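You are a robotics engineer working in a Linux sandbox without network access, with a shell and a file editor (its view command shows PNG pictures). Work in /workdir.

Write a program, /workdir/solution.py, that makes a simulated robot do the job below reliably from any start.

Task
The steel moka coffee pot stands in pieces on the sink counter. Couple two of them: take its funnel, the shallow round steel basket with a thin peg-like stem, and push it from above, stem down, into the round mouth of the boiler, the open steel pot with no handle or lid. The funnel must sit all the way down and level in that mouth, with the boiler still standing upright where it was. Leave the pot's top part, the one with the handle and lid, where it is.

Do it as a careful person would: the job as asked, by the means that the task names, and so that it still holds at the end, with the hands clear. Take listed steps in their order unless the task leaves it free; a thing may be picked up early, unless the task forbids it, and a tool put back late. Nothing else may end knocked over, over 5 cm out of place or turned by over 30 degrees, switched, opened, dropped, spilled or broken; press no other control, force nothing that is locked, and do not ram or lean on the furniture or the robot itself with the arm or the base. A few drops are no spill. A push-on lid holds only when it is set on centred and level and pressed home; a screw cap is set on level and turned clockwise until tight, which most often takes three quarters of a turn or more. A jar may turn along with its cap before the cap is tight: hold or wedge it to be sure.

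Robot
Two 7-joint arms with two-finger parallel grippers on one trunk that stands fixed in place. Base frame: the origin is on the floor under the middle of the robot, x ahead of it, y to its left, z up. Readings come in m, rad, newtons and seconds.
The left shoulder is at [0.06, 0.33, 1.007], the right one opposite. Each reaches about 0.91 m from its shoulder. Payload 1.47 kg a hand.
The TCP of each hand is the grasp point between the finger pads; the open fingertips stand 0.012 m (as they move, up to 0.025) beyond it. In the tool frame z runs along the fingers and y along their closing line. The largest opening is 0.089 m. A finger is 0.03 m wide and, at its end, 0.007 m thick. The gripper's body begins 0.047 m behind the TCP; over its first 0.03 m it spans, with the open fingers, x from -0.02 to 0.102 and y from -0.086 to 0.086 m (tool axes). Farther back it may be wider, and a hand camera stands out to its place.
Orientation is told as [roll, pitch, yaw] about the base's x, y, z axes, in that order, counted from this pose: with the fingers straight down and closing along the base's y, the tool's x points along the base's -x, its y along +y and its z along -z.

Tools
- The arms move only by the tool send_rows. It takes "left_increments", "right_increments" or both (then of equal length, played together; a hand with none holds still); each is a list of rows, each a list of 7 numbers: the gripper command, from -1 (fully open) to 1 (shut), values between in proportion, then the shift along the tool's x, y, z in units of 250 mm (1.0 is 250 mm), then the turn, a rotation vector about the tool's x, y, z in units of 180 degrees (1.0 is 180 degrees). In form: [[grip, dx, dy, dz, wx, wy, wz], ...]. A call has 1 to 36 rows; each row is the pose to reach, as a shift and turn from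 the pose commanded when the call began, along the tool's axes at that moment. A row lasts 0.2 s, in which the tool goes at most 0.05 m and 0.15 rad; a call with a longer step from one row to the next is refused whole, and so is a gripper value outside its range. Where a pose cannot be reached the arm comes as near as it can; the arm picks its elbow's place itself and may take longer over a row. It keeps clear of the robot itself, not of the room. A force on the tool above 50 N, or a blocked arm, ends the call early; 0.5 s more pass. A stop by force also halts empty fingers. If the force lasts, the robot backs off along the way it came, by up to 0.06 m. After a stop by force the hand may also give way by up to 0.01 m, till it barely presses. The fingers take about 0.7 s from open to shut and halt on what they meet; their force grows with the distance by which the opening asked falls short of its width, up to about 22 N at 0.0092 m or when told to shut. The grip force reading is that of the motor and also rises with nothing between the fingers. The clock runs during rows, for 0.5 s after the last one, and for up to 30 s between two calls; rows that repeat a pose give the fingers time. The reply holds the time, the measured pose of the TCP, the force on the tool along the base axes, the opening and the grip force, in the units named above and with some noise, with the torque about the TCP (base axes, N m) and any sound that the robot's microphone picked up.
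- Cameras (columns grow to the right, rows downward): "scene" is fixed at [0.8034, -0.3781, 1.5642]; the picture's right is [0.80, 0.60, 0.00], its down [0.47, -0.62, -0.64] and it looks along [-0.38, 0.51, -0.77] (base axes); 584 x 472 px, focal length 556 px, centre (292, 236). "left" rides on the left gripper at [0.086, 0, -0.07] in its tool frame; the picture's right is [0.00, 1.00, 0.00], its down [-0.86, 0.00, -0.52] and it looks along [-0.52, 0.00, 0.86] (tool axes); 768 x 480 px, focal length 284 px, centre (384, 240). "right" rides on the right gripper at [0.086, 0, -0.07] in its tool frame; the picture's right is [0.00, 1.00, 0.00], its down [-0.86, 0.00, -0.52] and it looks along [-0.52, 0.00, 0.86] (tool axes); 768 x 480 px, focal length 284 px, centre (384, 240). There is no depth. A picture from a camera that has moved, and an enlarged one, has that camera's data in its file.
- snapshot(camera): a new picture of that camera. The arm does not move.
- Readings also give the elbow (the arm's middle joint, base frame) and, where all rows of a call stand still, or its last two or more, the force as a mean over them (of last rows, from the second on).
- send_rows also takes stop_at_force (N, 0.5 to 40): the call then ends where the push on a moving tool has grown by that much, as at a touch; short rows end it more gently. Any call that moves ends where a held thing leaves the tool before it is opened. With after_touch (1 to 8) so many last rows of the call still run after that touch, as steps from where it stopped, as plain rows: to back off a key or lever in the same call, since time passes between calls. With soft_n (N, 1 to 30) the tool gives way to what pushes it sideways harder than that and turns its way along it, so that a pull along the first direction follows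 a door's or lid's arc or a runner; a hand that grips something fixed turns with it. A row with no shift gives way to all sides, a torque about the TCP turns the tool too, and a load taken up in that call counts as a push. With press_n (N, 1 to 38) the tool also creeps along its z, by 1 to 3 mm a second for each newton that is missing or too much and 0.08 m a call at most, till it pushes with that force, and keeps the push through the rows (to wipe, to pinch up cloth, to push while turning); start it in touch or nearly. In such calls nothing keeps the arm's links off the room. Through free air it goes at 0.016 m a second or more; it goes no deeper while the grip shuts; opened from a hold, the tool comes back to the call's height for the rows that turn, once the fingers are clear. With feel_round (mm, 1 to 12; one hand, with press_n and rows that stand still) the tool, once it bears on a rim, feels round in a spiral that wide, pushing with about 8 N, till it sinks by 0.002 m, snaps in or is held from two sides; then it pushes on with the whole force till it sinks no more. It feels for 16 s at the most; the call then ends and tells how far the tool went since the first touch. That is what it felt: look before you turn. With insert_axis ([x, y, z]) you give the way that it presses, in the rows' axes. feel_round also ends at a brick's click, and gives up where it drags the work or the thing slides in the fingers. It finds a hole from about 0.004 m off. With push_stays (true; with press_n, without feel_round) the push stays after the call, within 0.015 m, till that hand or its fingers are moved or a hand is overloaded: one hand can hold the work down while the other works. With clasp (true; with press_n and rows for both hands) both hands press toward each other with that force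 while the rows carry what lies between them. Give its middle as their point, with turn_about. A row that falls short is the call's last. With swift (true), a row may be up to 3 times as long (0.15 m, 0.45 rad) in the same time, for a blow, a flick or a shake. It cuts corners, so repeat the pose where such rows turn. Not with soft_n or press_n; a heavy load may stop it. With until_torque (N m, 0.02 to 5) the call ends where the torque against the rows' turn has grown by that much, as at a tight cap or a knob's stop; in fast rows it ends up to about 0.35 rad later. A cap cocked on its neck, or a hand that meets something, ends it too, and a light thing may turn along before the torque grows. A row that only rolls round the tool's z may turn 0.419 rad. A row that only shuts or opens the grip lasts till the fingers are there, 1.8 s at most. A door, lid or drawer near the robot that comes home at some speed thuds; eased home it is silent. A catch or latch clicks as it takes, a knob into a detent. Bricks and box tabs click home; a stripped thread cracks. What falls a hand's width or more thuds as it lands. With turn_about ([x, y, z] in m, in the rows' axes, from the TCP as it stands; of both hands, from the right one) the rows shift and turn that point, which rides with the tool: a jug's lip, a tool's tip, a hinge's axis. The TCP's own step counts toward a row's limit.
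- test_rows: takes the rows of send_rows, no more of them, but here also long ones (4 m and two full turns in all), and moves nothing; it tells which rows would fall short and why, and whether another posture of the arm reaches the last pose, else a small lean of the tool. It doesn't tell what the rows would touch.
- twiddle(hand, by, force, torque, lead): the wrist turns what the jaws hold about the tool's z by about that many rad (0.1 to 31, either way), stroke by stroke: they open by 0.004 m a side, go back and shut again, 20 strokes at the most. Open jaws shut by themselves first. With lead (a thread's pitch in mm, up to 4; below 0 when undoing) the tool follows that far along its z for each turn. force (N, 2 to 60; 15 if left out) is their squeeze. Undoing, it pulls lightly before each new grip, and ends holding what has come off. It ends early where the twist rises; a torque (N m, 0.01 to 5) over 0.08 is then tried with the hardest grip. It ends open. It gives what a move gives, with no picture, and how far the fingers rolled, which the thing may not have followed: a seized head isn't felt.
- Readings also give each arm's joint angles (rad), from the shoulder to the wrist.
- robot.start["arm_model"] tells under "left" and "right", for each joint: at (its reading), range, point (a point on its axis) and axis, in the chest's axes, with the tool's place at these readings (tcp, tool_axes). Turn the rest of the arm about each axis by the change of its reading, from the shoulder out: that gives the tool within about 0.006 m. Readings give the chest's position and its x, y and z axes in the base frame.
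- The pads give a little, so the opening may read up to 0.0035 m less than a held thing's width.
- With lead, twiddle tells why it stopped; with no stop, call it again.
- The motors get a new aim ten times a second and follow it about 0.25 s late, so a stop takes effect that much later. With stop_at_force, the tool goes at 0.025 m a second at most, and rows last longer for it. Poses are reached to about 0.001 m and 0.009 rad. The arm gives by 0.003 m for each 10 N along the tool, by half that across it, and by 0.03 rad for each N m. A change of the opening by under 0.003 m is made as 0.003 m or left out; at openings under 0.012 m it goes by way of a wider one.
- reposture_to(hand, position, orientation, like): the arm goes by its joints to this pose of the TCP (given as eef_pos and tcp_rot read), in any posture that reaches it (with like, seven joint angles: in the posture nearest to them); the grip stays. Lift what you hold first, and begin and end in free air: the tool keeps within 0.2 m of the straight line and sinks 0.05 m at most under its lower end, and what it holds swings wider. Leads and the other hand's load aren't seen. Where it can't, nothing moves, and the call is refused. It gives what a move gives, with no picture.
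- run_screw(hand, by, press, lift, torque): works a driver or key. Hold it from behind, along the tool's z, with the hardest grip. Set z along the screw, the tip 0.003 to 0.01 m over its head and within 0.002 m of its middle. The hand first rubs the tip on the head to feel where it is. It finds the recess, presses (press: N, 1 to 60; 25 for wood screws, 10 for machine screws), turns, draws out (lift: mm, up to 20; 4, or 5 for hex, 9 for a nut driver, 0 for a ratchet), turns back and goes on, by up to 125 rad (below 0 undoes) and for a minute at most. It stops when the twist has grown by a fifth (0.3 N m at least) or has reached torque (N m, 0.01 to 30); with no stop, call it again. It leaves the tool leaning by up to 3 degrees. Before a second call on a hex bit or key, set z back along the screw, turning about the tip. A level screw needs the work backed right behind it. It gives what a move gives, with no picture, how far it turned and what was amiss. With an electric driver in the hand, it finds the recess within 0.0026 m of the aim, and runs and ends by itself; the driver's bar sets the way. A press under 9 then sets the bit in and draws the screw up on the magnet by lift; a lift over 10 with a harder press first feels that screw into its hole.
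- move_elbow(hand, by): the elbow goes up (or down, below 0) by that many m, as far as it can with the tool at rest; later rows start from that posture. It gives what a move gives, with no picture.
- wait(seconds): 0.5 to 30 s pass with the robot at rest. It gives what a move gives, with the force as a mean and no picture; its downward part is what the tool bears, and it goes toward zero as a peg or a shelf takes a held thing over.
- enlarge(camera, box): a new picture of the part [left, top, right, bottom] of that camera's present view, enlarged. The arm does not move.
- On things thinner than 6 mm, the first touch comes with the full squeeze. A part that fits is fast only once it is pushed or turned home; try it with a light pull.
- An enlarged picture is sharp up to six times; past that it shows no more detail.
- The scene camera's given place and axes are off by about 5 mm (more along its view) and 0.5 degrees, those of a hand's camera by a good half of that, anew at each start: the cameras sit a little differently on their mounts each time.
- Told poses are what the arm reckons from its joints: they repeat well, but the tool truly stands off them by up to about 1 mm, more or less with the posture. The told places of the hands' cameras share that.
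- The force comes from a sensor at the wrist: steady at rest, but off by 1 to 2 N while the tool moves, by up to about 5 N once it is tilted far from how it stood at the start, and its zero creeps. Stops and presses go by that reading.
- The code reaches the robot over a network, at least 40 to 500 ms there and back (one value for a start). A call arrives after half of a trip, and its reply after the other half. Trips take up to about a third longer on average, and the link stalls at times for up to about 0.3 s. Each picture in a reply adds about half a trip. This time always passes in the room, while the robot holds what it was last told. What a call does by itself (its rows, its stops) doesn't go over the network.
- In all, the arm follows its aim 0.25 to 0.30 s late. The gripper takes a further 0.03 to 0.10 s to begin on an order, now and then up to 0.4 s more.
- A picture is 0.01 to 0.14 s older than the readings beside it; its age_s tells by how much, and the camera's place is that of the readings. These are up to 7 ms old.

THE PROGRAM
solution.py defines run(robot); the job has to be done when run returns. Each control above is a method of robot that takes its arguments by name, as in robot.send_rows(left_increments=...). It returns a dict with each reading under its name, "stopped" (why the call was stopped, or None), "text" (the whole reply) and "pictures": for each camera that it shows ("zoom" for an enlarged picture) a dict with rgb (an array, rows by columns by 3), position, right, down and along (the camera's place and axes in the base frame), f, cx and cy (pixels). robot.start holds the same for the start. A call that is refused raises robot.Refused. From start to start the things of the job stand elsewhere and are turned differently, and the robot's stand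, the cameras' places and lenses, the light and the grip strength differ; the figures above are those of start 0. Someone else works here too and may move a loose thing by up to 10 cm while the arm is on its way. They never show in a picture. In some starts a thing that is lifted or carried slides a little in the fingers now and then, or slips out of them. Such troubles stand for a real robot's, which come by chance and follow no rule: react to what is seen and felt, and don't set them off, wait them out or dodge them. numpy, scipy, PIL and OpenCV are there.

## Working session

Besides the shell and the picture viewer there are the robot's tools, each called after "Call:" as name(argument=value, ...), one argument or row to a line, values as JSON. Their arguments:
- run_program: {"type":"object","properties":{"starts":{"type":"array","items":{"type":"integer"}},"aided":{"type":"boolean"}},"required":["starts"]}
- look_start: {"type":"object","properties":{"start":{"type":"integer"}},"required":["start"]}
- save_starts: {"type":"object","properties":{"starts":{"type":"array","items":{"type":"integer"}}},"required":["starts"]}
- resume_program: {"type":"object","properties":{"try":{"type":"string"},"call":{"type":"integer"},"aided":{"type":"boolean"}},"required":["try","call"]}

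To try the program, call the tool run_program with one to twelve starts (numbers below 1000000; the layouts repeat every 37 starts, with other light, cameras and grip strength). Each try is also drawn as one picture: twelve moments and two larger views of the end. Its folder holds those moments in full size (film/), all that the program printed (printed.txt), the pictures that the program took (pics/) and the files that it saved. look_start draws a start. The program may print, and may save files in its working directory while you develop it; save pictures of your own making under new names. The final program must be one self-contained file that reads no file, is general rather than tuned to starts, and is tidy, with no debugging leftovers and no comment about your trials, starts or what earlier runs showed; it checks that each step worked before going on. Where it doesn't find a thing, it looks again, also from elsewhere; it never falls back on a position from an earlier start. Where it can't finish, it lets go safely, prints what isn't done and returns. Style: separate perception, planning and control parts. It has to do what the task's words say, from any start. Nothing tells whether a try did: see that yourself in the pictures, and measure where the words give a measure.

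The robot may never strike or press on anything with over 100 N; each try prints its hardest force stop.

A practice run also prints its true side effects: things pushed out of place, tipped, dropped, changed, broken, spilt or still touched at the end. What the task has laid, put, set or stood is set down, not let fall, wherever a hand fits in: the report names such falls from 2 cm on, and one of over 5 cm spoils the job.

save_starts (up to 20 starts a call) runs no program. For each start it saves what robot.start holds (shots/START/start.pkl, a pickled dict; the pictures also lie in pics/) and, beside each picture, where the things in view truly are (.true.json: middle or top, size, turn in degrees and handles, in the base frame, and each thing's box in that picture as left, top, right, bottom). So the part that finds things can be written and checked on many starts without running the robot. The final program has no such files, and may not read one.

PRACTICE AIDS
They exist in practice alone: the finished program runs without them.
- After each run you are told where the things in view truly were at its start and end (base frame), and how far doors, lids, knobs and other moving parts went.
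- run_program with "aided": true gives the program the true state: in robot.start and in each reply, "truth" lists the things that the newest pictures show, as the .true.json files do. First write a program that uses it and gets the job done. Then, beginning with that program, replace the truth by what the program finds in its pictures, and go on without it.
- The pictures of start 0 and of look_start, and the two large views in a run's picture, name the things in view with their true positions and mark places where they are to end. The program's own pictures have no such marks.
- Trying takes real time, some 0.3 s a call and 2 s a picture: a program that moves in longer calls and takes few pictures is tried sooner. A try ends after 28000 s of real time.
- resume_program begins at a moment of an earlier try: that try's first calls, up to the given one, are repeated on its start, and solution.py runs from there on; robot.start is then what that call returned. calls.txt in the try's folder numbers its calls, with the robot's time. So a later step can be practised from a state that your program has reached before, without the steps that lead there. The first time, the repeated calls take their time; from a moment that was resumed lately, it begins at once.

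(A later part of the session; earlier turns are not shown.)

```bash
cd /workdir; wc -l src/*.py dev/*.py; cat dev/build.sh; cat src/a_geometry.py src/b_perception.py
```

```text
  141 src/a_geometry.py
  180 src/b_perception.py
   45 src/c_fit.py
  117 src/d_eyes.py
  230 src/e_planning.py
   82 src/f_control.py
  228 src/g_job.py
   42 dev/core.py
   12 dev/data.py
   22 dev/e1.py
   28 dev/e2.py
   24 dev/e3.py
   34 dev/e4.py
   83 dev/e5.py
   11 dev/fal.py
   39 dev/fing.py
   17 dev/layouts.py
   44 dev/lib0.py
   21 dev/list.py
   20 dev/meas.py
   13 dev/mont.py
   65 dev/p1.py
   61 dev/p2.py
    9 dev/resume.py
   10 dev/s1.py
    7 dev/s2.py
   48 dev/shim.py
   42 dev/t1.py
   35 dev/t2.py
   18 dev/t3.py
   11 dev/t4.py
   11 dev/t5.py
   18 dev/t6.py
   34 dev/t7.py
   38 dev/t8.py
   15 dev/t9.py
   11 dev/v1.py
   10 dev/x1.py
   29 dev/x2.py
   10 dev/x3.py
   24 dev/x4.py
   29 dev/x5.py
   12 dev/x6.py
 1980 total
#!/bin/bash
# build.sh            -> final program;  build.sh dev [extra.py] -> with logging shim
cd /workdir; cat src/*.py > solution.py
if [ "$1" = dev ]; then [ -n "$2" ] && cat $2 >> solution.py; cat dev/shim.py >> solution.py; fi
python -m py_compile solution.py && wc -l solution.py
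"""Couples the funnel of a moka pot into its boiler.

The file has five parts: geometry, perception, planning, control and the job that ties them together.
Lengths are in metres and angles in radians.
"""
from dataclasses import dataclass
from itertools import chain, islice

import cv2
import numpy as np
from scipy import ndimage
from scipy.spatial.transform import Rotation


# ----------------------------------------------------------------------------------------------------
# Geometry
# ----------------------------------------------------------------------------------------------------

UP = np.array([0.0, 0.0, 1.0])
HANDS = ("left", "right")
SIDE = {"left": 1, "right": -1}
COUNTER_HEIGHT = 0.85
SINK_DEPTH = 0.136
SINK_HALF_SIZE = np.array([0.164, 0.157])

# Both parts have their origin in the middle of the rim, with z pointing out of the mouth.
FUNNEL_RADIUS = 0.036
FUNNEL_BORE = 0.0345
BASKET_HEIGHT = 0.025
BASKET_DEPTH = 0.0247
STEM_RADIUS = 0.0063
FUNNEL_HEIGHT = 0.086
FUNNEL_OUTLINE = np.array([[side * radius, 0, -depth] for side in (-1, 1) for radius, depth in (
    (FUNNEL_RADIUS, 0), (FUNNEL_RADIUS, BASKET_HEIGHT), (STEM_RADIUS, 0.065), (STEM_RADIUS, FUNNEL_HEIGHT))])
LYING_TILT = np.radians(65)
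BOILER_RADIUS = 0.0555
BOILER_HEIGHT = 0.09


class Failure(Exception):
    """The job cannot go on."""


def unit(vectors):
    return vectors / np.linalg.norm(vectors, axis=-1, keepdims=True)


def turn(axis, angle):
    return Rotation.from_euler(axis, angle).as_matrix()


def tipped(heading, tilt):
    """Axes whose z leans by `tilt` towards the heading and whose y stays level."""
    return turn("z", heading) @ turn("y", tilt)


def circle(count):
    return np.arange(count) * 2 * np.pi / count


def compass(count):
    """Level directions, evenly spread."""
    return np.column_stack([np.cos(circle(count)), np.sin(circle(count)), np.zeros(count)])


def sink_radius(offsets):
    """A distance from the middle of the sink that is 1 all along its edge, a rounded square."""
    return np.linalg.norm(offsets[..., :2] / SINK_HALF_SIZE, ord=3.2, axis=-1)


def angle_between(a, b):
    return np.arccos(np.clip(unit(a) @ unit(b), -1, 1))


def swing(a, b):
    """The shortest rotation that takes the direction a to b."""
    normal = np.cross(a, b) + 1e-12
    return Rotation.from_rotvec(unit(normal) * angle_between(a, b)).as_matrix()


def flat_distance(a, b):
    return np.linalg.norm((a - b)[:2])


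def bearing(origin, point):
    return np.arctan2(point[1] - origin[1], point[0] - origin[0])


@dataclass
class Pose:
    at: np.ndarray
    axes: np.ndarray

    @property
    def z(self):
        return self.axes[:, 2]

    @property
    def tilt(self):
        return angle_between(self.z, UP)

    def __matmul__(self, other):
        return Pose(self.place(other.at), self.axes @ other.axes)

    def place(self, points):
        return self.at + points @ self.axes.T

    def inverse(self):
        return Pose(-self.axes.T @ self.at, self.axes.T)

    def shifted(self, shift):
        return Pose(self.at + shift, self.axes)

    def at_height(self, height):
        return self.shifted((height - self.at[2]) * UP)

    def spun(self, angle):
        return Pose(self.at, self.axes @ turn("z", angle))

    def angle_to(self, other):
        return np.arccos(np.clip((np.sum(self.axes * other.axes) - 1) / 2, -1, 1))


def steps_along(path, step):
    """Poses from the first of a path through the others, at most `step` and a small turn apart."""
    for start, end in zip(path, path[1:]):
        shift, rotation = end.at - start.at, Rotation.from_matrix(start.axes.T @ end.axes).as_rotvec()
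        count = max(1, int(np.ceil(max(np.linalg.norm(shift) / step, np.linalg.norm(rotation) / 0.13))))
        for share in np.arange(1, count + 1) / count:
            yield Pose(start.at + share * shift, start.axes @ Rotation.from_rotvec(share * rotation).as_matrix())


def resting_funnel(place, heading, tilt):
    """The funnel with its rim over a place and its lowest point level with that place."""
    axes = tipped(heading, tilt)
    return Pose(place - np.min(FUNNEL_OUTLINE @ turn("y", tilt)[2]) * UP, axes)


def tool_pose(readings, hand):
    axes = Rotation.from_euler("xyz", readings[hand + "_tcp_rot"]).as_matrix() @ np.diag([-1.0, 1.0, -1.0])
    return Pose(np.array(readings[hand + "_eef_pos"], float), axes)


# ----------------------------------------------------------------------------------------------------
# Perception: wire models of the parts, matched against the edges in the pictures
# ----------------------------------------------------------------------------------------------------
# A wire is an array of rows [point, tangent]: places on an edge, and the way the edge runs there.

def segment(start, end, count):
    start, end = np.array(start, float), np.array(end, float)
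    points = start + np.outer((np.arange(count) + 0.5) / count, end - start)
    return np.stack([points, np.tile(unit(end - start), (count, 1))], axis=1)


def polygon(corners):
    return np.concatenate([segment(a, b, 3) for a, b in zip(corners, np.roll(corners, -1, axis=0))])


def ring(radii, height):
    """A level polygon of twenty corners, which take the given radii in turn."""
    return polygon(compass(20) * np.resize(radii, (20, 1)) + height * UP)


def flanks(top, bottom, eye, count):
    """The two outlines, seen from the eye, of a cone between two (radius, height) pairs."""
    slope = (bottom[0] - top[0]) / (top[1] - bottom[1])
    cosine = (top[0] - slope * (eye[2] - top[1])) / (np.hypot(eye[0], eye[1]) + 1e-9)
    if abs(cosine) >= 1:
        return np.zeros((0, 2, 3))
    angles = np.arctan2(eye[1], eye[0]) + np.arccos(cosine) * np.array([-1, 1])
    return np.concatenate([segment(*([r * np.cos(a), r * np.sin(a), z] for r, z in (top, bottom)), count)
                           for a in angles])


def sight_radius(wire, eye, height):
    """How far from the axis the lines of sight to the wire cross the given height."""
    points = wire[:, 0]
    share = (height - points[:, 2:]) / (eye[2] - points[:, 2:] + 1e-9)
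    return np.linalg.norm((points + share * (eye - points))[:, :2], axis=1)


def faces_eye(wire, eye):
    points = wire[:, 0, :2]
    return np.sum(points * (eye[:2] - points), axis=1) > 0


class Funnel:
    name = "funnel"
    period = np.pi / 10
    outer, inner = ring(FUNNEL_RADIUS, 0), ring(FUNNEL_BORE, 0)
    floor, bottom = ring(FUNNEL_BORE, -BASKET_DEPTH), ring(FUNNEL_RADIUS, -BASKET_HEIGHT)

    def edges(self, eye):
        above, below = eye[2] > 0, eye[2] < -BASKET_HEIGHT
        stem = flanks((STEM_RADIUS, -BASKET_HEIGHT), (STEM_RADIUS, -FUNNEL_HEIGHT), eye, 14)
        wires = [self.outer[above | faces_eye(self.outer, eye)],
                 self.bottom[below | faces_eye(self.bottom, eye)],
                 flanks((FUNNEL_RADIUS, 0), (FUNNEL_RADIUS, -BASKET_HEIGHT), eye, 6),
                 stem[below | (sight_radius(stem, eye, -BASKET_HEIGHT) > FUNNEL_RADIUS)]]
        if above:
            wires += [self.inner, self.floor[sight_radius(self.floor, eye, 0) < FUNNEL_BORE]]
        return np.concatenate(wires)


class Boiler:
    name = "boiler"
    period = np.pi / 5
    outer, inner = ring([0.0445, 0.0419], 0), ring([0.0415, 0.039], 0)

    def edges(self, eye):
        wires = [self.outer, self.inner]
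        if np.hypot(eye[0], eye[1]) > 0.15:
            wires.append(flanks((0.0425, 0), (BOILER_RADIUS, -BOILER_HEIGHT), eye, 10))
        return np.concatenate(wires)


class Sink:
    outline = polygon(compass(40) / sink_radius(compass(40))[:, None])

    def edges(self, eye):
        return self.outline


class OpenFingers:
    """The fingers in the tool's frame, as the hand's own camera sees them."""

    def edges(self, eye):
        wires = []
        for side in (-1, 1):
            pad, groove, back = side * np.array([0.0444, 0.0467, 0.0516])
            wires += [segment([0.0111, pad, 0.0102], [-0.0114, pad, 0.0102], 14),
                      segment([-0.0144, pad, 0.0072], [-0.0144, pad, -0.0237], 22),
                      segment([0.0156, back, 0.0072], [0.0156, back, -0.025], 22),
                      segment([0.0156, groove, 0.0072], [0.0156, groove, -0.025], 14),
                      segment([0.0156, groove + side * 0.001, -0.028], [0.0156, back - side * 0.0005, -0.028], 8)]
        return np.concatenate(wires)


FUNNEL, BOILER, SINK = Funnel(), Boiler(), Sink()


class View:
    """One picture with the geometry of its camera."""

    def __init__(self, picture, mount_error):
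        u, _, vt = np.linalg.svd(np.array([picture["right"], picture["down"], picture["along"]], float))
        self.axes = u @ vt
        self.eye = np.array(picture["position"], float) + mount_error @ self.axes
        self.focal = picture["f"]
        self.matrix = np.array([[self.focal, 0, picture["cx"] - 0.5],
                                [0, self.focal, picture["cy"] - 0.5], [0, 0, 1]]) @ self.axes
        self.size = np.array(picture["rgb"].shape[1::-1])
        self.fields = {0: self.edge_field(picture["rgb"])}

    @staticmethod
    def edge_field(rgb):
        """The gradient with its angle doubled: light and dark edges count alike, and speckle cancels."""
        smooth = cv2.GaussianBlur(16 * np.sqrt(rgb.astype(np.float32)), (0, 0), 0.7)
        gx, gy = cv2.Sobel(smooth, -1, 1, 0, scale=1 / 8), cv2.Sobel(smooth, -1, 0, 1, scale=1 / 8)
        xx, yy, xy = (gx * gx).mean(axis=2), (gy * gy).mean(axis=2), (gx * gy).mean(axis=2)
        contrast = (xx + yy + cv2.GaussianBlur(xx + yy, (0, 0), 2.5)) / 2 + 4
        return np.dstack([(xx - yy) / contrast, 2 * xy / contrast])

    def field(self, blur):
        if blur not in self.fields:
            self.fields[blur] = cv2.GaussianBlur(self.fields[0], (0, 0), blur)
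        return self.fields[blur]

    def project(self, points):
        rays = (points - self.eye) @ self.matrix.T
        return rays[..., :2] / np.maximum(rays[..., 2:], 1e-3)

    def pixels_per_metre(self, point):
        return self.focal / max((point - self.eye) @ self.axes[2], 1e-3)

    def blur(self, point, length):
        """A length at this point in pixels, rounded to halves."""
        return round(2 * length * self.pixels_per_metre(point)) / 2

    def shows(self, point, margin=0):
        pixel = self.project(point)
        return bool(np.all(pixel > margin) and np.all(pixel < self.size - margin))

    def match(self, model, pose, shifts, turns=None, blur=0):
        """How well the picture's edges run along the model's, for each shift (and small turn) of the pose."""
        points, tangents = (model.edges(pose.inverse().place(self.eye)) @ pose.axes.T).transpose(1, 0, 2)
        run = unit(self.project(pose.at + points + 1e-4 * tangents) - self.project(pose.at + points) + 1e-9)
        wanted = np.column_stack([run[:, 1] ** 2 - run[:, 0] ** 2, -2 * run[:, 0] * run[:, 1]])
        if turns is not None:
            points = points @ Rotation.from_rotvec(turns).as_matrix().transpose(0, 2, 1)
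        offsets = (points @ self.matrix.T).astype(np.float32)
        origins = ((pose.at + shifts - self.eye) @ self.matrix.T).astype(np.float32)
        u, v, depth = (origins[:, None, i] + offsets[..., i] for i in range(3))
        depth = np.maximum(depth, 1e-3)
        found = cv2.remap(self.field(blur), u / depth, v / depth, cv2.INTER_LINEAR)
        return found.reshape(len(shifts), -1) @ wanted.ravel().astype(np.float32) / len(wanted)


def grid(*ranges):
    return np.stack(np.meshgrid(*ranges, indexing="ij"), axis=-1).reshape(-1, len(ranges))


def maximise(score, spread, rounds=8, samples=200):
    """Cross-entropy search round zero for the best argument of a vectorised function."""
    random = np.random.default_rng(0)
    mean, covariance = np.zeros(len(spread)), np.diag(np.square(spread))
    for _ in range(rounds):
        trials = random.multivariate_normal(mean, covariance, samples)
        trials[0] = mean
        best = trials[np.argsort(-score(trials))[:samples // 10]]
        mean, covariance = best.mean(axis=0), 0.7 * np.cov(best.T) + 0.3 * covariance
    return mean


def mount_error(picture, tool):
    """How far a hand's camera sits from its told place, in its own axes, judged by the open fingers."""
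    view, fingers = View(picture, np.zeros(3)), OpenFingers()
    shifts = grid(*[np.linspace(-0.009, 0.009, 19)] * 3)
    seen = tool.shifted(shifts[view.match(fingers, tool, shifts, blur=1.5).argmax()])
    seen = seen.shifted(maximise(lambda trials: view.match(fingers, seen, trials), [0.0007] * 3))
    return view.axes @ (tool.at - seen.at)
```

```bash
cd /workdir; cat src/c_fit.py src/d_eyes.py
```

```text
@dataclass
class Sighting:
    pose: Pose
    score: float


def best_of(sightings, count):
    return sorted(sightings, key=lambda sighting: -sighting.score)[:count]


def sweep(view, model, guess, reach):
    """The best place for the guess within `reach` of it, sideways."""
    steps = np.arange(-reach, reach + 1e-6, 0.001)
    shifts = grid(steps, steps, [0.0])
    scores = view.match(model, guess, shifts, blur=view.blur(guess.at, 0.0006))
    return Sighting(guess.shifted(shifts[scores.argmax()]), scores.max())


def polish(view, model, pose, grain, rises, tilts):
    """Improves a pose that is off by about `grain`; its height and tilt change only where allowed."""
    blur = view.blur(pose.at, grain / 2)
    shift = grain * np.array([1, 1, 1.5 * rises])
    rotation = grain * 30 * np.array([[tilts], [tilts], [1]]) * pose.axes.T

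    def score(trials):
        return view.match(model, pose, trials[:, :3] * shift, trials[:, 3:] @ rotation, blur)

    change = maximise(score, np.ones(6))
    better = Pose(pose.at + change[:3] * shift, Rotation.from_rotvec(change[3:] @ rotation).as_matrix() @ pose.axes)
    return Sighting(better, float(score(change[None])[0]))


def fit(view, model, guesses, reach, rise=0.0, tilts=False):
    """The part's pose near one of the guesses: within `reach` sideways and about `rise` in height."""
    heights = np.linspace(-rise, rise, 2 * round(rise / 0.004) + 1)
    starts = []
    for guess in guesses:
        sight = unit(view.eye - guess.at)
        starts += [sweep(view, model, guess.spun(spin).shifted(sight * height / sight[2]), reach)
                   for height in heights for spin in np.arange(4) / 4 * model.period]
    for grain, count in ((0.0012, 8), (0.0007, 4), (0.0004, 2)):
        starts = [polish(view, model, start.pose, grain, rise > 0, tilts) for start in best_of(starts, count)]
    return best_of(starts, 1)[0]


SURE_SCORE, FAIR_SCORE = 0.5, 0.4
WORKSPACE = ((0.2, -0.6), (1.1, 0.7))
UPRIGHT_FUNNEL = [resting_funnel(COUNTER_HEIGHT * UP, 0, 0)]
UPRIGHT_BOILER = [Pose((COUNTER_HEIGHT + BOILER_HEIGHT) * UP, turn("z", share * BOILER.period))
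                  for share in np.arange(3) / 3]


def score_map(view, model, rest, xs, ys, tile=32):
    """The match of a resting pose at each place of a grid."""
    scores = np.zeros((len(xs), len(ys)), np.float32)
    for i in range(0, len(xs), tile):
        for j in range(0, len(ys), tile):
            places = grid(xs[i:i + tile], ys[j:j + tile], [0.0])
            middle = places.mean(axis=0)
            if view.shows(rest.at + middle, margin=-40):
                patch = scores[i:i + tile, j:j + tile]
                patch[:] = view.match(model, rest.shifted(middle), places - middle, blur=1).reshape(patch.shape)
    return scores


def likely_poses(views, model, rests, corners, count):
    """The resting poses between two corners that the views support best together, each at a place of its own."""
    xs, ys = (np.arange(corners[0][i], corners[1][i], 0.003) for i in range(2))
    totals = np.array([sum(ndimage.maximum_filter(score_map(view, model, rest, xs, ys), 9 if camera == "scene" else 5)
                           for camera, view in views.items()) for rest in rests])
    poses = []
    for _ in range(count):
        peak = np.argwhere(totals == totals.max())
        which, (i, j) = peak[0, 0], np.round(np.median(peak[:, 1:], axis=0)).astype(int)
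        poses.append(rests[which].shifted(np.array([xs[i], ys[j], 0])))
        totals[:, max(i - 8, 0):i + 9, max(j - 8, 0):j + 9] = 0
    return poses


def find_sink(views):
    """The middle of the sink at the height of the counter, or None."""
    guess = likely_poses(views, SINK, [Pose(COUNTER_HEIGHT * UP, np.eye(3))], WORKSPACE, count=1)[0]
    seen = best_of([sweep(view, SINK, guess, 0.012) for view in views.values()], 1)[0]
    return seen.pose.at if seen.score > SURE_SCORE else None


def likely_fallen_funnels(camera, view, corners, count):
    """Poses in which the funnel may have come to rest on the level area between two corners."""
    ways = [(0, 0), (0, np.pi)] + [(heading, LYING_TILT) for heading in circle(36)]
    poses = [pose for way in ways
             for pose in likely_poses({camera: view}, FUNNEL, [resting_funnel(corners[0][2] * UP, *way)], corners, 3)]
    for grain, kept in ((0.002, 50), (0.001, 25), (0.0006, 25)):
        poses = [seen.pose for seen in best_of([polish(view, FUNNEL, pose, grain, True, True) for pose in poses], kept)]
    distinct = []
    for pose in poses:
        if all(flat_distance(pose.at, other.at) > 0.01 or angle_between(pose.z, other.z) > 0.3 for other in distinct):
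            distinct.append(pose)
    return distinct[:count]


class Eyes:
    """Takes the pictures and finds the parts in them."""

    def __init__(self, robot):
        self.robot = robot
        self.errors = {hand: mount_error(robot.start["pictures"][hand], tool_pose(robot.start, hand))
                       for hand in HANDS}
        self.errors["scene"] = np.zeros(3)

    def look(self, camera):
        return View(self.robot.snapshot(camera=camera)["pictures"][camera], self.errors[camera])

    def close_up(self, camera, view, point):
        """The view itself if the point is near, else an enlargement round it; None if it is out of the picture."""
        if not view.shows(point, margin=5):
            return None
        scale = view.pixels_per_metre(point)
        if scale > 1500:
            return view
        half = 0.08 * scale * np.array([[-1], [1]])
        box = np.clip(view.project(point) + half, 0, view.size).astype(int).ravel().tolist()
        return View(self.robot.enlarge(camera=camera, box=box)["pictures"]["zoom"], self.errors[camera])

    def track(self, camera, model, guesses, reach, rise=0.0, tilts=False, view=None):
        """Fits a part near the guesses in a new picture, or in the given one."""
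        view = self.close_up(camera, view or self.look(camera), guesses[0].at)
        return fit(view, model, guesses, reach, rise, tilts) if view else Sighting(guesses[0], 0.0)

    def search(self, views, model, rests):
        """Where on the counter the part is, or None."""
        for guess in likely_poses(views, model, rests, WORKSPACE, count=4):
            sightings = {camera: self.track(camera, model, [guess], 0.02, 0.004, view=view)
                         for camera, view in views.items()}
            sure = {camera: seen for camera, seen in sightings.items() if seen.score > SURE_SCORE}
            if sure:
                return best_of([seen for camera, seen in sure.items() if camera in HANDS] or sure.values(), 1)[0].pose
        return None

    def search_fallen(self, camera, corners):
        """The funnel, standing or lying, on the level area between two corners, or None."""
        view = self.look(camera)
        seen = best_of([self.track(camera, FUNNEL, [guess], 0.006, 0.004, True, view)
                        for guess in likely_fallen_funnels(camera, view, corners, count=5)], 1)[0]
        return seen.pose if seen.score > SURE_SCORE else None


class Watch:
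    """Tells from cameras that stand still whether the boiler stays in its place while the hand hides it."""

    def __init__(self, eyes, cameras, boiler):
        self.eyes = eyes
        sightings = {camera: eyes.track(camera, BOILER, [boiler], 0.02, 0.008) for camera in cameras}
        self.first = {camera: seen for camera, seen in sightings.items() if seen.score > FAIR_SCORE}

    def sees_no_change(self):
        for camera, first in self.first.items():
            seen = self.eyes.track(camera, BOILER, [first.pose], 0.012)
            if seen.score > 0.3 * first.score and flat_distance(seen.pose.at, first.pose.at) < 0.002:
                return True
        return not self.first
```

```bash
cd /workdir; cat src/e_planning.py
```

```text
# ----------------------------------------------------------------------------------------------------
# Planning: hand poses from part poses
# ----------------------------------------------------------------------------------------------------

SHOULDERS = {hand: np.array([0.06, 0.33 * SIDE[hand], 1.007]) for hand in HANDS}
CARRY_HEIGHT = 0.12
BEST_LEAN, MOST_LEAN = np.radians(35), np.radians(66)

# Places of the left hand as (x, y, z, heading, lean); the right hand takes their mirror image.
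LOOKOUTS = [(0.42, 0.25, 1.18, -0.3, 0.87), (0.5, 0.38, 1.2, -0.5, 0.7), (0.36, 0.17, 1.22, 0.3, 0.7)]

# The open hand as balls (x, y, z, radius) in the tool's frame: fingertips, fingers, links, camera, palm and wrist.
HAND_BALLS = np.array([(x, y, 0.017, 0.006) for x in (-0.011, 0.011) for y in (-0.048, 0.048)]
                      + [(0, y, -0.03, 0.022) for y in (-0.052, 0.052)]
                      + [(0, y, -0.064, 0.028) for y in (-0.066, 0.066)]
                      + [(0.086, 0, -0.066, 0.036), (0, 0, -0.095, 0.054), (0, 0, -0.16, 0.056), (0, 0, -0.25, 0.07)])


def tool_axes(heading, lean):
    """The fingers point down, leaning towards the heading, with the camera on that side."""
    return tipped(heading, -lean) @ np.diag([1.0, -1.0, -1.0])


def lookout(hand, place):
    x, y, z, heading, lean = place
    return Pose(np.array([x, SIDE[hand] * y, z]), tool_axes(SIDE[hand] * heading, lean))


def way_to_lookout(hand, tool, wrist_angle, place):
    """A path that rolls the wrist through the middle of its range, not against its stops."""
    end = lookout(hand, place)
    return [tool.shifted((end.at - tool.at) / 2).spun(SIDE[hand] * wrist_angle / 2), end]


def watch_post(hand, boiler):
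    """Where the free hand is out of the way and has the boiler in view."""
    at = np.array([0.36, SIDE[hand] * 0.5, 1.2])
    return Pose(at, tool_axes(np.clip(bearing(at, boiler.at), -0.8, 0.8), 0.95))


def spare_reach(hand, tool):
    """How much farther the arm could stretch at this pose."""
    wrist = tool.at - 0.247 * tool.z - SHOULDERS[hand]
    along = wrist @ tool.z
    return 0.649 - np.hypot(along, np.linalg.norm(wrist - along * tool.z) - 0.076)


def above(hand, point, height):
    """The tool over a point with its camera looking down, or leaning as much farther as its reach asks for."""
    heading = bearing(SHOULDERS[hand], point)
    tools = [Pose(point + height * UP, tool_axes(heading, lean)) for lean in np.arange(BEST_LEAN, 1.3, 0.05)]
    return next((tool for tool in tools if spare_reach(hand, tool) > 0.02), tools[-1])


def backed_off(tool, distance):
    """The tool drawn back from a grasp, as nearly upward as it can without brushing what is between its jaws."""
    closing = tool.axes[:, 1]
    return tool.shifted(distance * unit(UP - closing[2] * closing))


def lifted(tool):
    """The pose over this one from which the hand can travel with the funnel."""
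    rise = np.clip(COUNTER_HEIGHT + BOILER_HEIGHT + CARRY_HEIGHT - tool.at[2], 0, CARRY_HEIGHT)
    tool = backed_off(tool, rise)
    return tool.at_height(max(tool.at[2], COUNTER_HEIGHT + 0.15))


def holding(held, funnel):
    """The tool's pose that brings the held funnel to the given pose, with the jaws closing along that pose's y."""
    ahead = unit(np.cross(held.z, [0.0, 1.0, 0.0]))
    axes = funnel.axes @ np.array([ahead, np.cross(held.z, ahead), held.z])
    return Pose(funnel.at - axes @ held.at, axes)


def following(tool, expected, seen):
    """The tool's pose that is to the funnel as seen what `tool` is to the funnel as expected."""
    rotation = swing(expected.z, seen.z)
    return Pose(seen.at + rotation @ (tool.at - expected.at), rotation @ tool.axes)


def fingertip_drop(tool, length):
    """How far the lowest corner of the fingers, `length` beyond the grasp point, lies below that point."""
    return length * -tool.z[2] + 0.015 * abs(tool.axes[2, 0])


def slid_poses(held):
    """Where the funnel may be in the fingers after a slide along its axis or a swing between the pads."""
    return [Pose(turn("y", angle) @ (held.at - slide * held.z), turn("y", angle) @ held.axes)
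            for slide in (0, 0.01, 0.02) for angle in (0, -0.15, 0.15)]


class Room:
    """The free space over the counter and in the sink. Lengths are counted from the middle of the sink's edge."""

    WALL = 0.245
    SINK_ROUNDING = 0.075
    # Upright cylinders (x, y, radius, bottom, top) round the tap, its spout and the kettle's corner.
    KEEP_OUT = [(0.195, 0.017, 0.045, 0.17, 0.41), (0.115, 0.025, 0.05, 0.32, 0.41), (0.14, -0.52, 0.085, 0, 0.24)]
    FREE_SPOTS = np.array([(-0.07, -0.29, 0), (0, -0.29, 0), (0.06, -0.29, 0), (-0.07, -0.46, 0)])

    def __init__(self, sink, boiler):
        self.sink, self.boiler = sink, boiler

    def gaps(self, points):
        """How far each point is from the nearest obstacle."""
        x, y, z = (points - self.sink).T
        inset = (1 - sink_radius(points - self.sink)) * SINK_HALF_SIZE.mean()
        bowl = self.SINK_ROUNDING - np.hypot(np.maximum(self.SINK_ROUNDING - inset, 0),
                                             np.maximum(self.SINK_ROUNDING - SINK_DEPTH - z, 0))
        gaps = [np.where(z > 0, np.hypot(z, np.maximum(inset, 0)), bowl), self.WALL - x]
        boiler = (*(self.boiler.at - self.sink)[:2], BOILER_RADIUS, 0, BOILER_HEIGHT)
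        for middle_x, middle_y, radius, bottom, top in self.KEEP_OUT + [boiler]:
            gaps.append(np.max([np.hypot(x - middle_x, y - middle_y) - radius, bottom - z, z - top], axis=0))
        return np.min(gaps, axis=0)

    def allows(self, hand, *path):
        """Whether the hand can pass through these poses, by the length of its arm and without touching anything."""
        return (all(spare_reach(hand, tool) > 0.015 for tool in path)
                and all(np.all(self.gaps(tool.place(HAND_BALLS[:, :3])) > HAND_BALLS[:, 3])
                        for tool in chain(path, steps_along(path, 0.03))))

    def free_spot(self):
        """A place on the counter where the funnel can lie, clear of the boiler."""
        return max(self.sink + self.FREE_SPOTS, key=lambda spot: min(flat_distance(spot, self.boiler.at), 0.16))

    def landing_areas(self):
        """Where a fallen funnel may lie, as (a point to look down from, two corners): the counter, and the sink."""
        return [(self.sink + (-0.09, -0.3, 0.26), self.sink + [(-0.24, -0.75, 0), (self.WALL, 0.22, 0)]),
                (self.sink + (-0.13, 0, 0.15), self.sink - SINK_DEPTH * UP + [(-0.14, -0.14, 0), (0.14, 0.14, 0)])]


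@dataclass
class Grasp:
    """A way to hold the funnel: its pose in the tool's frame, and the width between the jaws."""
    held: Pose
    width: float
    suits_boiler: bool
    cost: float


def all_grasps():
    """The ways to take the funnel. Only a grasp across the rim, from its open side, lets it enter the boiler."""
    basket, stem = 2 * FUNNEL_BORE, 2 * STEM_RADIUS
    for depth, shortfall, width in ((-0.001, 0, basket), (0.012, 0, basket), (0.026, 0, basket), (0.058, 0.01, stem)):
        for lean in np.radians(np.arange(-175, 181, 5)):
            axes = tool_axes(0, lean)
            held = Pose(-depth * UP - shortfall * axes[:, 2], axes).inverse()
            x, _, z = held.place(FUNNEL_OUTLINE).T
            meets_palm = np.any((z < -0.042) & (x > -0.025))
            if depth < 0 and 0.4 < lean < MOST_LEAN:
                yield Grasp(held, width, True, abs(lean - BEST_LEAN))
            elif depth > 0 and not meets_palm:
                yield Grasp(held, width, False, 10 + 5 * depth)
    for roll in (-np.pi / 2, np.pi / 2):
        pinch = Pose(np.array([-FUNNEL_BORE, 0, -BASKET_HEIGHT / 2]), tool_axes(0, np.pi / 2)).spun(roll)
        yield Grasp(pinch.inverse(), BASKET_HEIGHT, False, 20)


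def hand_poses(hand, funnel, helds):
    """For each hold, (cost, pose) of the hand on all sides of the funnel's axis where its fingers point downward."""
    easy = above(hand, funnel.at, 0)
    level = Pose(funnel.at, tipped(bearing(np.zeros(3), funnel.z), funnel.tilt))
    sides = [level.spun(angle) for angle in circle(24)]
    for held in helds:
        tools = (side @ held.inverse() for side in sides)
        yield [(2 * abs(tool.axes[2, 1]) + 0.4 * tool.angle_to(easy), tool) for tool in tools
               if -tool.z[2] > np.cos(MOST_LEAN) and abs(tool.axes[2, 1]) < 0.5]


def ways_in(room, hand, held):
    """Poses of the funnel in the boiler's mouth, for each side from which the hand can bring it there."""
    for offset in (0, -0.5, 0.5, -1, 1):
        seat = Pose(room.boiler.at, turn("z", bearing(SHOULDERS[hand], room.boiler.at) + SIDE[hand] * offset))
        if room.allows(hand, *(holding(held, seat.shifted(height * UP)) for height in (0.035, CARRY_HEIGHT))):
            yield seat


def ways_down(room, hand, held):
    """Paths that lay the held funnel on the counter, best with its mouth to the arm, as that suits a new grasp."""
    spot = room.free_spot()
    homeward = bearing(spot, SHOULDERS[hand])
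    for offset in (0, -0.5, 0.5, -1, 1, -1.5, 1.5, -2, 2, -2.5, 2.5, np.pi):
        for tilt in LYING_TILT + np.array([0, 0.35, 0.7]):
            poses = next(hand_poses(hand, resting_funnel(spot, homeward + offset, tilt), [held]))
            for _, tool in sorted(poses, key=lambda pose: pose[0]):
                if room.allows(hand, tool, lifted(tool)):
                    yield [above(hand, spot, 0.2), lifted(tool), tool]
                    break


@dataclass
class Plan:
    """A hand takes the funnel at the pose `pick`, to bring it to `seat` or else to lay it down for a better grasp."""
    hand: str
    grasp: Grasp
    pick: Pose
    seat: Pose | None
    path: list


def ranked_picks(room, funnel):
    """All (hand, grasp, pose of the tool) that come at the funnel from above, the most promising first."""
    grasps, picks = list(all_grasps()), []
    for hand in HANDS:
        distance = max(flat_distance(SHOULDERS[hand], point) for point in (funnel.at, room.boiler.at))
        for grasp, poses in zip(grasps, hand_poses(hand, funnel, [grasp.held for grasp in grasps])):
            picks += [(cost + grasp.cost + 2 * distance, hand, grasp, tool) for cost, tool in poses]
    return [pick[1:] for pick in sorted(picks, key=lambda pick: pick[0])]


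def plans(room, funnel, failed_picks):
    """The ways to move the funnel on, the best first, leaving out grasps like those that have failed."""
    for hand, grasp, pick in ranked_picks(room, funnel):
        if any(flat_distance(pick.at, failed.at) < 0.02 and pick.angle_to(failed) < 0.3 for failed in failed_picks):
            continue
        retreat = [pick, backed_off(pick, CARRY_HEIGHT), lifted(pick)]
        if not room.allows(hand, *retreat):
            continue
        if grasp.suits_boiler:
            first = above(hand, room.boiler.at, CARRY_HEIGHT)
            ends = ((seat, [holding(grasp.held, seat.shifted(height * UP)) for height in (CARRY_HEIGHT, 0.02)])
                    for seat in ways_in(room, hand, grasp.held))
        else:
            first = above(hand, room.free_spot(), 0.2)
            ends = ((None, path) for path in ways_down(room, hand, grasp.held))
        for seat, onward in islice(ends, 3):
            if room.allows(hand, first, retreat[-1], *onward[:-1]):
                yield Plan(hand, grasp, pick, seat, [first, *retreat[:0:-1], *retreat, *onward])
```

```bash
cd /workdir; cat src/f_control.py src/g_job.py
```

```text
# ----------------------------------------------------------------------------------------------------
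# Control: rows for the arms
# ----------------------------------------------------------------------------------------------------

OPEN, SHUT = -1.0, 1.0
MOST_ROWS = 36


class Setback(Exception):
    """A step did not work; the job may go on after a new look."""


class Arms:
    """Moves the hands and keeps their newest readings."""

    def __init__(self, robot):
        self.robot = robot
        self.readings = dict(robot.start)
        self.grips = dict.fromkeys(HANDS, OPEN)

    def pose(self, hand):
        return tool_pose(self.readings, hand)

    def width(self, hand):
        return self.readings[hand + "_gripper_width"]

    def wrist_angle(self, hand):
        return self.readings[hand + "_joint angles"][6]

    def holds_something(self, hand):
        return self.grips[hand] == SHUT and self.width(hand) > 0.005

    def rows(self, tracks, first=0):
        """One call's rows for lists of poses, from the given row on; a hand stays where its list ends."""
        numbers = range(first, min(first + MOST_ROWS, max(map(len, tracks.values()))))
        rows = {}
        for hand, track in tracks.items():
            steps = [self.pose(hand).inverse() @ track[min(number, len(track) - 1)] for number in numbers]
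            rows[hand + "_increments"] = [[self.grips[hand], *(step.at / 0.25).tolist(),
                                           *(Rotation.from_matrix(step.axes).as_rotvec() / np.pi).tolist()]
                                          for step in steps]
        return rows

    def can_follow(self, paths):
        return "fall short" not in self.robot.test_rows(**self.rows(paths))["text"]

    def send(self, paths, step=0.04, **options):
        """Leads each hand through its list of poses. Returns why the move was stopped, or None."""
        tracks = {hand: list(steps_along([self.pose(hand), *path], step)) for hand, path in paths.items()}
        for first in range(0, max(map(len, tracks.values())), MOST_ROWS):
            self.readings.update(self.robot.send_rows(**self.rows(tracks, first), **options))
            if self.readings["stopped"]:
                break
        return self.readings["stopped"]

    def move_both(self, paths, step=0.04):
        stopped = self.send(paths, step)
        if stopped:
            raise Setback(f"a move was stopped: {stopped}")
        for hand, path in paths.items():
            self.check_arrival(hand, path[-1])

    def check_arrival(self, hand, aim):
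        if np.linalg.norm(self.pose(hand).at - aim.at) > 0.008 or self.pose(hand).angle_to(aim) > 0.1:
            raise Setback(f"the {hand} hand fell short of its aim")

    def move(self, hand, *path, step=0.04):
        self.move_both({hand: path}, step)

    def creep(self, hand, *path):
        """Moves slowly, and stops at anything in the way. Tells whether the way was free."""
        return not self.send({hand: path}, 0.005, stop_at_force=4)

    def touch(self, hand, depth, force):
        """Lowers the hand by `depth` at most, until it pushes with `force`. Tells whether it was stopped."""
        return bool(self.send({hand: [self.pose(hand).shifted(-depth * UP)]}, 0.002, stop_at_force=force))

    def grip(self, hand, command):
        self.grips[hand] = command
        self.send({hand: [self.pose(hand)]})


# ----------------------------------------------------------------------------------------------------
# The job
# ----------------------------------------------------------------------------------------------------

MOST_ATTEMPTS = 8
LEVEL_TILT = np.radians(5)
SHUT_FINGERTIP = np.array([-0.015, 0, 0.0245])


def other(hand):
    return HANDS[1 - HANDS.index(hand)]


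class Job:
    def __init__(self, robot):
        self.arms, self.eyes = Arms(robot), Eyes(robot)
        self.hand = HANDS[0]
        self.room = self.held = None
        self.failed_picks = []

    @property
    def tool(self):
        return self.arms.pose(self.hand)

    def do(self):
        for _ in range(MOST_ATTEMPTS):
            try:
                if self.attempt():
                    return
            except Setback as setback:
                print(f"Looking again, as {setback}.")
            self.let_go()
        raise Failure("several attempts did not get it there")

    def attempt(self):
        """Seats the funnel, unless it lies so that it must first be laid down another way. Tells whether it is seated."""
        funnel = self.survey()
        if flat_distance(funnel.at, self.room.boiler.at) > 0.02:
            plan = self.choose_plan(funnel)
            self.arms.move_both(self.paths(plan.hand, plan.path[:1]))
            if plan.seat is None:
                self.pick(funnel, plan)
                return False
            self.room.boiler = self.see(BOILER, self.room.boiler)
            watch = Watch(self.eyes, (other(self.hand), "scene"), self.room.boiler)
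            self.pick(funnel, plan)
            self.insert(plan.seat.axes, watch)
        self.push_home()
        return True

    def survey(self):
        """Finds the boiler and the sink, and returns the funnel's pose."""
        for place, aside in zip(LOOKOUTS, ((0, 0, 0), (0.02, 0.08, 0), (-0.02, -0.08, 0))):
            self.arms.move_both(self.ways_to_lookout(place))
            views = {camera: self.eyes.look(camera) for camera in (*HANDS, "scene")}
            sink, boiler = find_sink(views), self.eyes.search(views, BOILER, UPRIGHT_BOILER)
            self.room = Room(sink, boiler) if boiler and sink is not None else None
            funnel = self.room and (self.eyes.search(views, FUNNEL, UPRIGHT_FUNNEL) or self.find_fallen(aside))
            if funnel:
                return funnel
        raise Failure(f"the {'funnel' if self.room else 'sink' if boiler else 'boiler'} was not found")

    def ways_to_lookout(self, place):
        return {hand: way_to_lookout(hand, self.arms.pose(hand), self.arms.wrist_angle(hand), place) for hand in HANDS}

    def paths(self, hand, path):
        """One hand's path, with the other hand going out of its way."""
        return {hand: path, other(hand): [watch_post(other(hand), self.room.boiler)]}

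    def find_fallen(self, aside):
        for point, corners in self.room.landing_areas():
            self.arms.move_both(self.paths("left", [above("left", point + aside, 0)]))
            funnel = self.eyes.search_fallen("left", corners)
            if funnel:
                return funnel
        return None

    def choose_plan(self, funnel):
        for plan in islice(plans(self.room, funnel, self.failed_picks), 150):
            if self.arms.can_follow(self.paths(plan.hand, plan.path)):
                self.hand = plan.hand
                return plan
        raise Failure("no hand can take it where it is")

    def see(self, model, guess, tilts=False):
        seen = self.eyes.track(self.hand, model, [guess], 0.02, 0.008, tilts)
        if seen.score < FAIR_SCORE:
            raise Setback(f"the {model.name} is not where it was expected")
        return seen.pose

    def pick(self, funnel, plan):
        hand, aim = self.hand, plan.pick
        self.arms.move(hand, lifted(aim))
        try:
            self.descend(backed_off(aim, CARRY_HEIGHT))
            for far, near in ((CARRY_HEIGHT, 0.05), (0.05, 0)):
                seen = self.see(FUNNEL, funnel, tilts=funnel.tilt > 0)
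                funnel, aim = seen, following(aim, funnel, seen)
                self.descend(backed_off(aim, far), backed_off(aim, near))
            self.held = self.tool.inverse() @ funnel
            self.arms.grip(hand, SHUT)
            self.check_width(plan.grasp.width)
        except Setback:
            self.failed_picks.append(plan.pick)
            self.arms.grip(hand, OPEN)
            raise
        self.arms.move(hand, backed_off(aim, CARRY_HEIGHT), lifted(aim), step=0.025)
        self.check_width(plan.grasp.width)

    def descend(self, *path):
        self.arms.creep(self.hand, *path)
        self.arms.check_arrival(self.hand, path[-1])

    def check_width(self, width):
        if abs(self.arms.width(self.hand) - width) > 0.007:
            raise Setback("the funnel is not between the fingers")

    def check_hold(self):
        """Measures how the funnel sits in the fingers, and returns its pose in the room."""
        self.check_width(2 * FUNNEL_BORE)
        guesses = [self.tool @ pose for pose in slid_poses(self.held)]
        seen = self.eyes.track(self.hand, FUNNEL, guesses, 0.006, 0.004, True)
        if seen.score < FAIR_SCORE:
            raise Setback("the funnel is not seen in the fingers")
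        self.held = self.tool.inverse() @ seen.pose
        return seen.pose

    def is_lined_up(self):
        funnel, boiler = self.check_hold(), self.room.boiler
        foot = funnel.at - FUNNEL_HEIGHT * funnel.z
        return flat_distance(funnel.at, boiler.at) < 0.0018 and flat_distance(foot, boiler.at) < 0.0028

    def insert(self, axes, watch):
        """Lowers the funnel into the boiler until the fingers meet the boiler's rim, and lets go of it there."""
        hand, seat = self.hand, Pose(self.room.boiler.at, axes)
        self.check_hold()
        self.arms.move(hand, holding(self.held, seat.shifted(CARRY_HEIGHT * UP)), step=0.035)
        self.check_hold()
        if not watch.sees_no_change():
            raise Setback("the boiler has been moved")
        for _ in range(6):
            aim = holding(self.held, seat)
            aim = aim.at_height(max(seat.at[2] + fingertip_drop(aim, 0.018), aim.at[2]) + 0.008)
            if not self.arms.creep(hand, aim.at_height(self.tool.at[2]), aim):
                self.arms.move(hand, self.tool.shifted(0.01 * UP))
                self.check_hold()
            elif self.is_lined_up() and self.arms.touch(hand, 0.016, force=3):
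                self.arms.move(hand, self.tool.shifted(0.001 * UP))
                if self.is_lined_up():
                    self.arms.grip(hand, OPEN)
                    return
        raise Setback("the funnel does not go into the boiler")

    def look_into_boiler(self):
        """Rises over the boiler, and returns the pose of the funnel in it."""
        boiler = self.room.boiler
        self.arms.move(self.hand, self.tool.at_height(max(self.tool.at[2], boiler.at[2] + 0.05)),
                       above(self.hand, boiler.at, 0.075), step=0.025)
        view = self.eyes.look(self.hand)
        boiler = self.eyes.track(self.hand, BOILER, [boiler], 0.015, 0.004, view=view)
        funnel = self.eyes.track(self.hand, FUNNEL, [boiler.pose], 0.006, tilts=True, view=view)
        if min(boiler.score, funnel.score) < FAIR_SCORE:
            raise Setback("the funnel is not seen in the boiler")
        self.room.boiler = boiler.pose
        return funnel.pose

    def press(self, funnel):
        """Pushes on the floor of the basket with shut fingers. Tells whether that floor is all the way down."""
        hand = self.hand
        self.arms.grip(hand, SHUT)
        aim = above(hand, funnel.at, 0)
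        aim = aim.shifted(-aim.axes @ SHUT_FINGERTIP)
        self.arms.move(hand, aim.shifted(0.02 * UP), step=0.012)
        touched = self.arms.touch(hand, 0.055, force=6)
        depth = funnel.at[2] - self.tool.place(SHUT_FINGERTIP)[2]
        self.arms.move(hand, aim.shifted(0.04 * UP), step=0.02)
        self.arms.grip(hand, OPEN)
        return touched and depth > BASKET_DEPTH - 0.005

    def push_home(self):
        funnel = self.look_into_boiler()
        for _ in range(3):
            is_down = self.press(funnel)
            funnel = self.look_into_boiler()
            if is_down and funnel.tilt < LEVEL_TILT:
                return
        raise Failure("it stays " + ("tilted" if is_down else "high") + " in the boiler's mouth when pushed")

    def carry_to_free_spot(self):
        hand = self.hand
        self.arms.move(hand, lifted(self.tool), step=0.025)
        views = {camera: self.eyes.look(camera) for camera in (other(hand), "scene")}
        self.room.boiler = self.eyes.search(views, BOILER, UPRIGHT_BOILER) or self.room.boiler
        for path in islice(ways_down(self.room, hand, self.held), 20):
            if self.arms.can_follow({hand: path}):
                self.arms.move(hand, *path[:-1], step=0.035)
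                self.descend(path[-1].shifted(0.025 * UP))
                return

    def let_go(self):
        """Lays down what the hand still holds, and raises the open hand."""
        hand = self.hand
        if self.arms.holds_something(hand):
            try:
                self.carry_to_free_spot()
            except Setback as setback:
                print(f"The free spot was not reached, as {setback}.")
        if self.arms.holds_something(hand):
            self.arms.touch(hand, self.tool.at[2] - COUNTER_HEIGHT + SINK_DEPTH, force=3)
            self.arms.grip(hand, OPEN)
        self.arms.send({hand: [lifted(self.tool)]}, step=0.02)
        self.arms.grip(hand, OPEN)

    def withdraw(self):
        self.arms.send(self.ways_to_lookout(LOOKOUTS[0]))


def run(robot):
    job = Job(robot)
    try:
        job.do()
        print("The funnel sits all the way down and level in the boiler.")
    except (Failure, robot.Refused) as failure:
        print(f"Not done: the funnel is not seated in the boiler, as {failure}.")
        job.let_go()
    job.withdraw()
```

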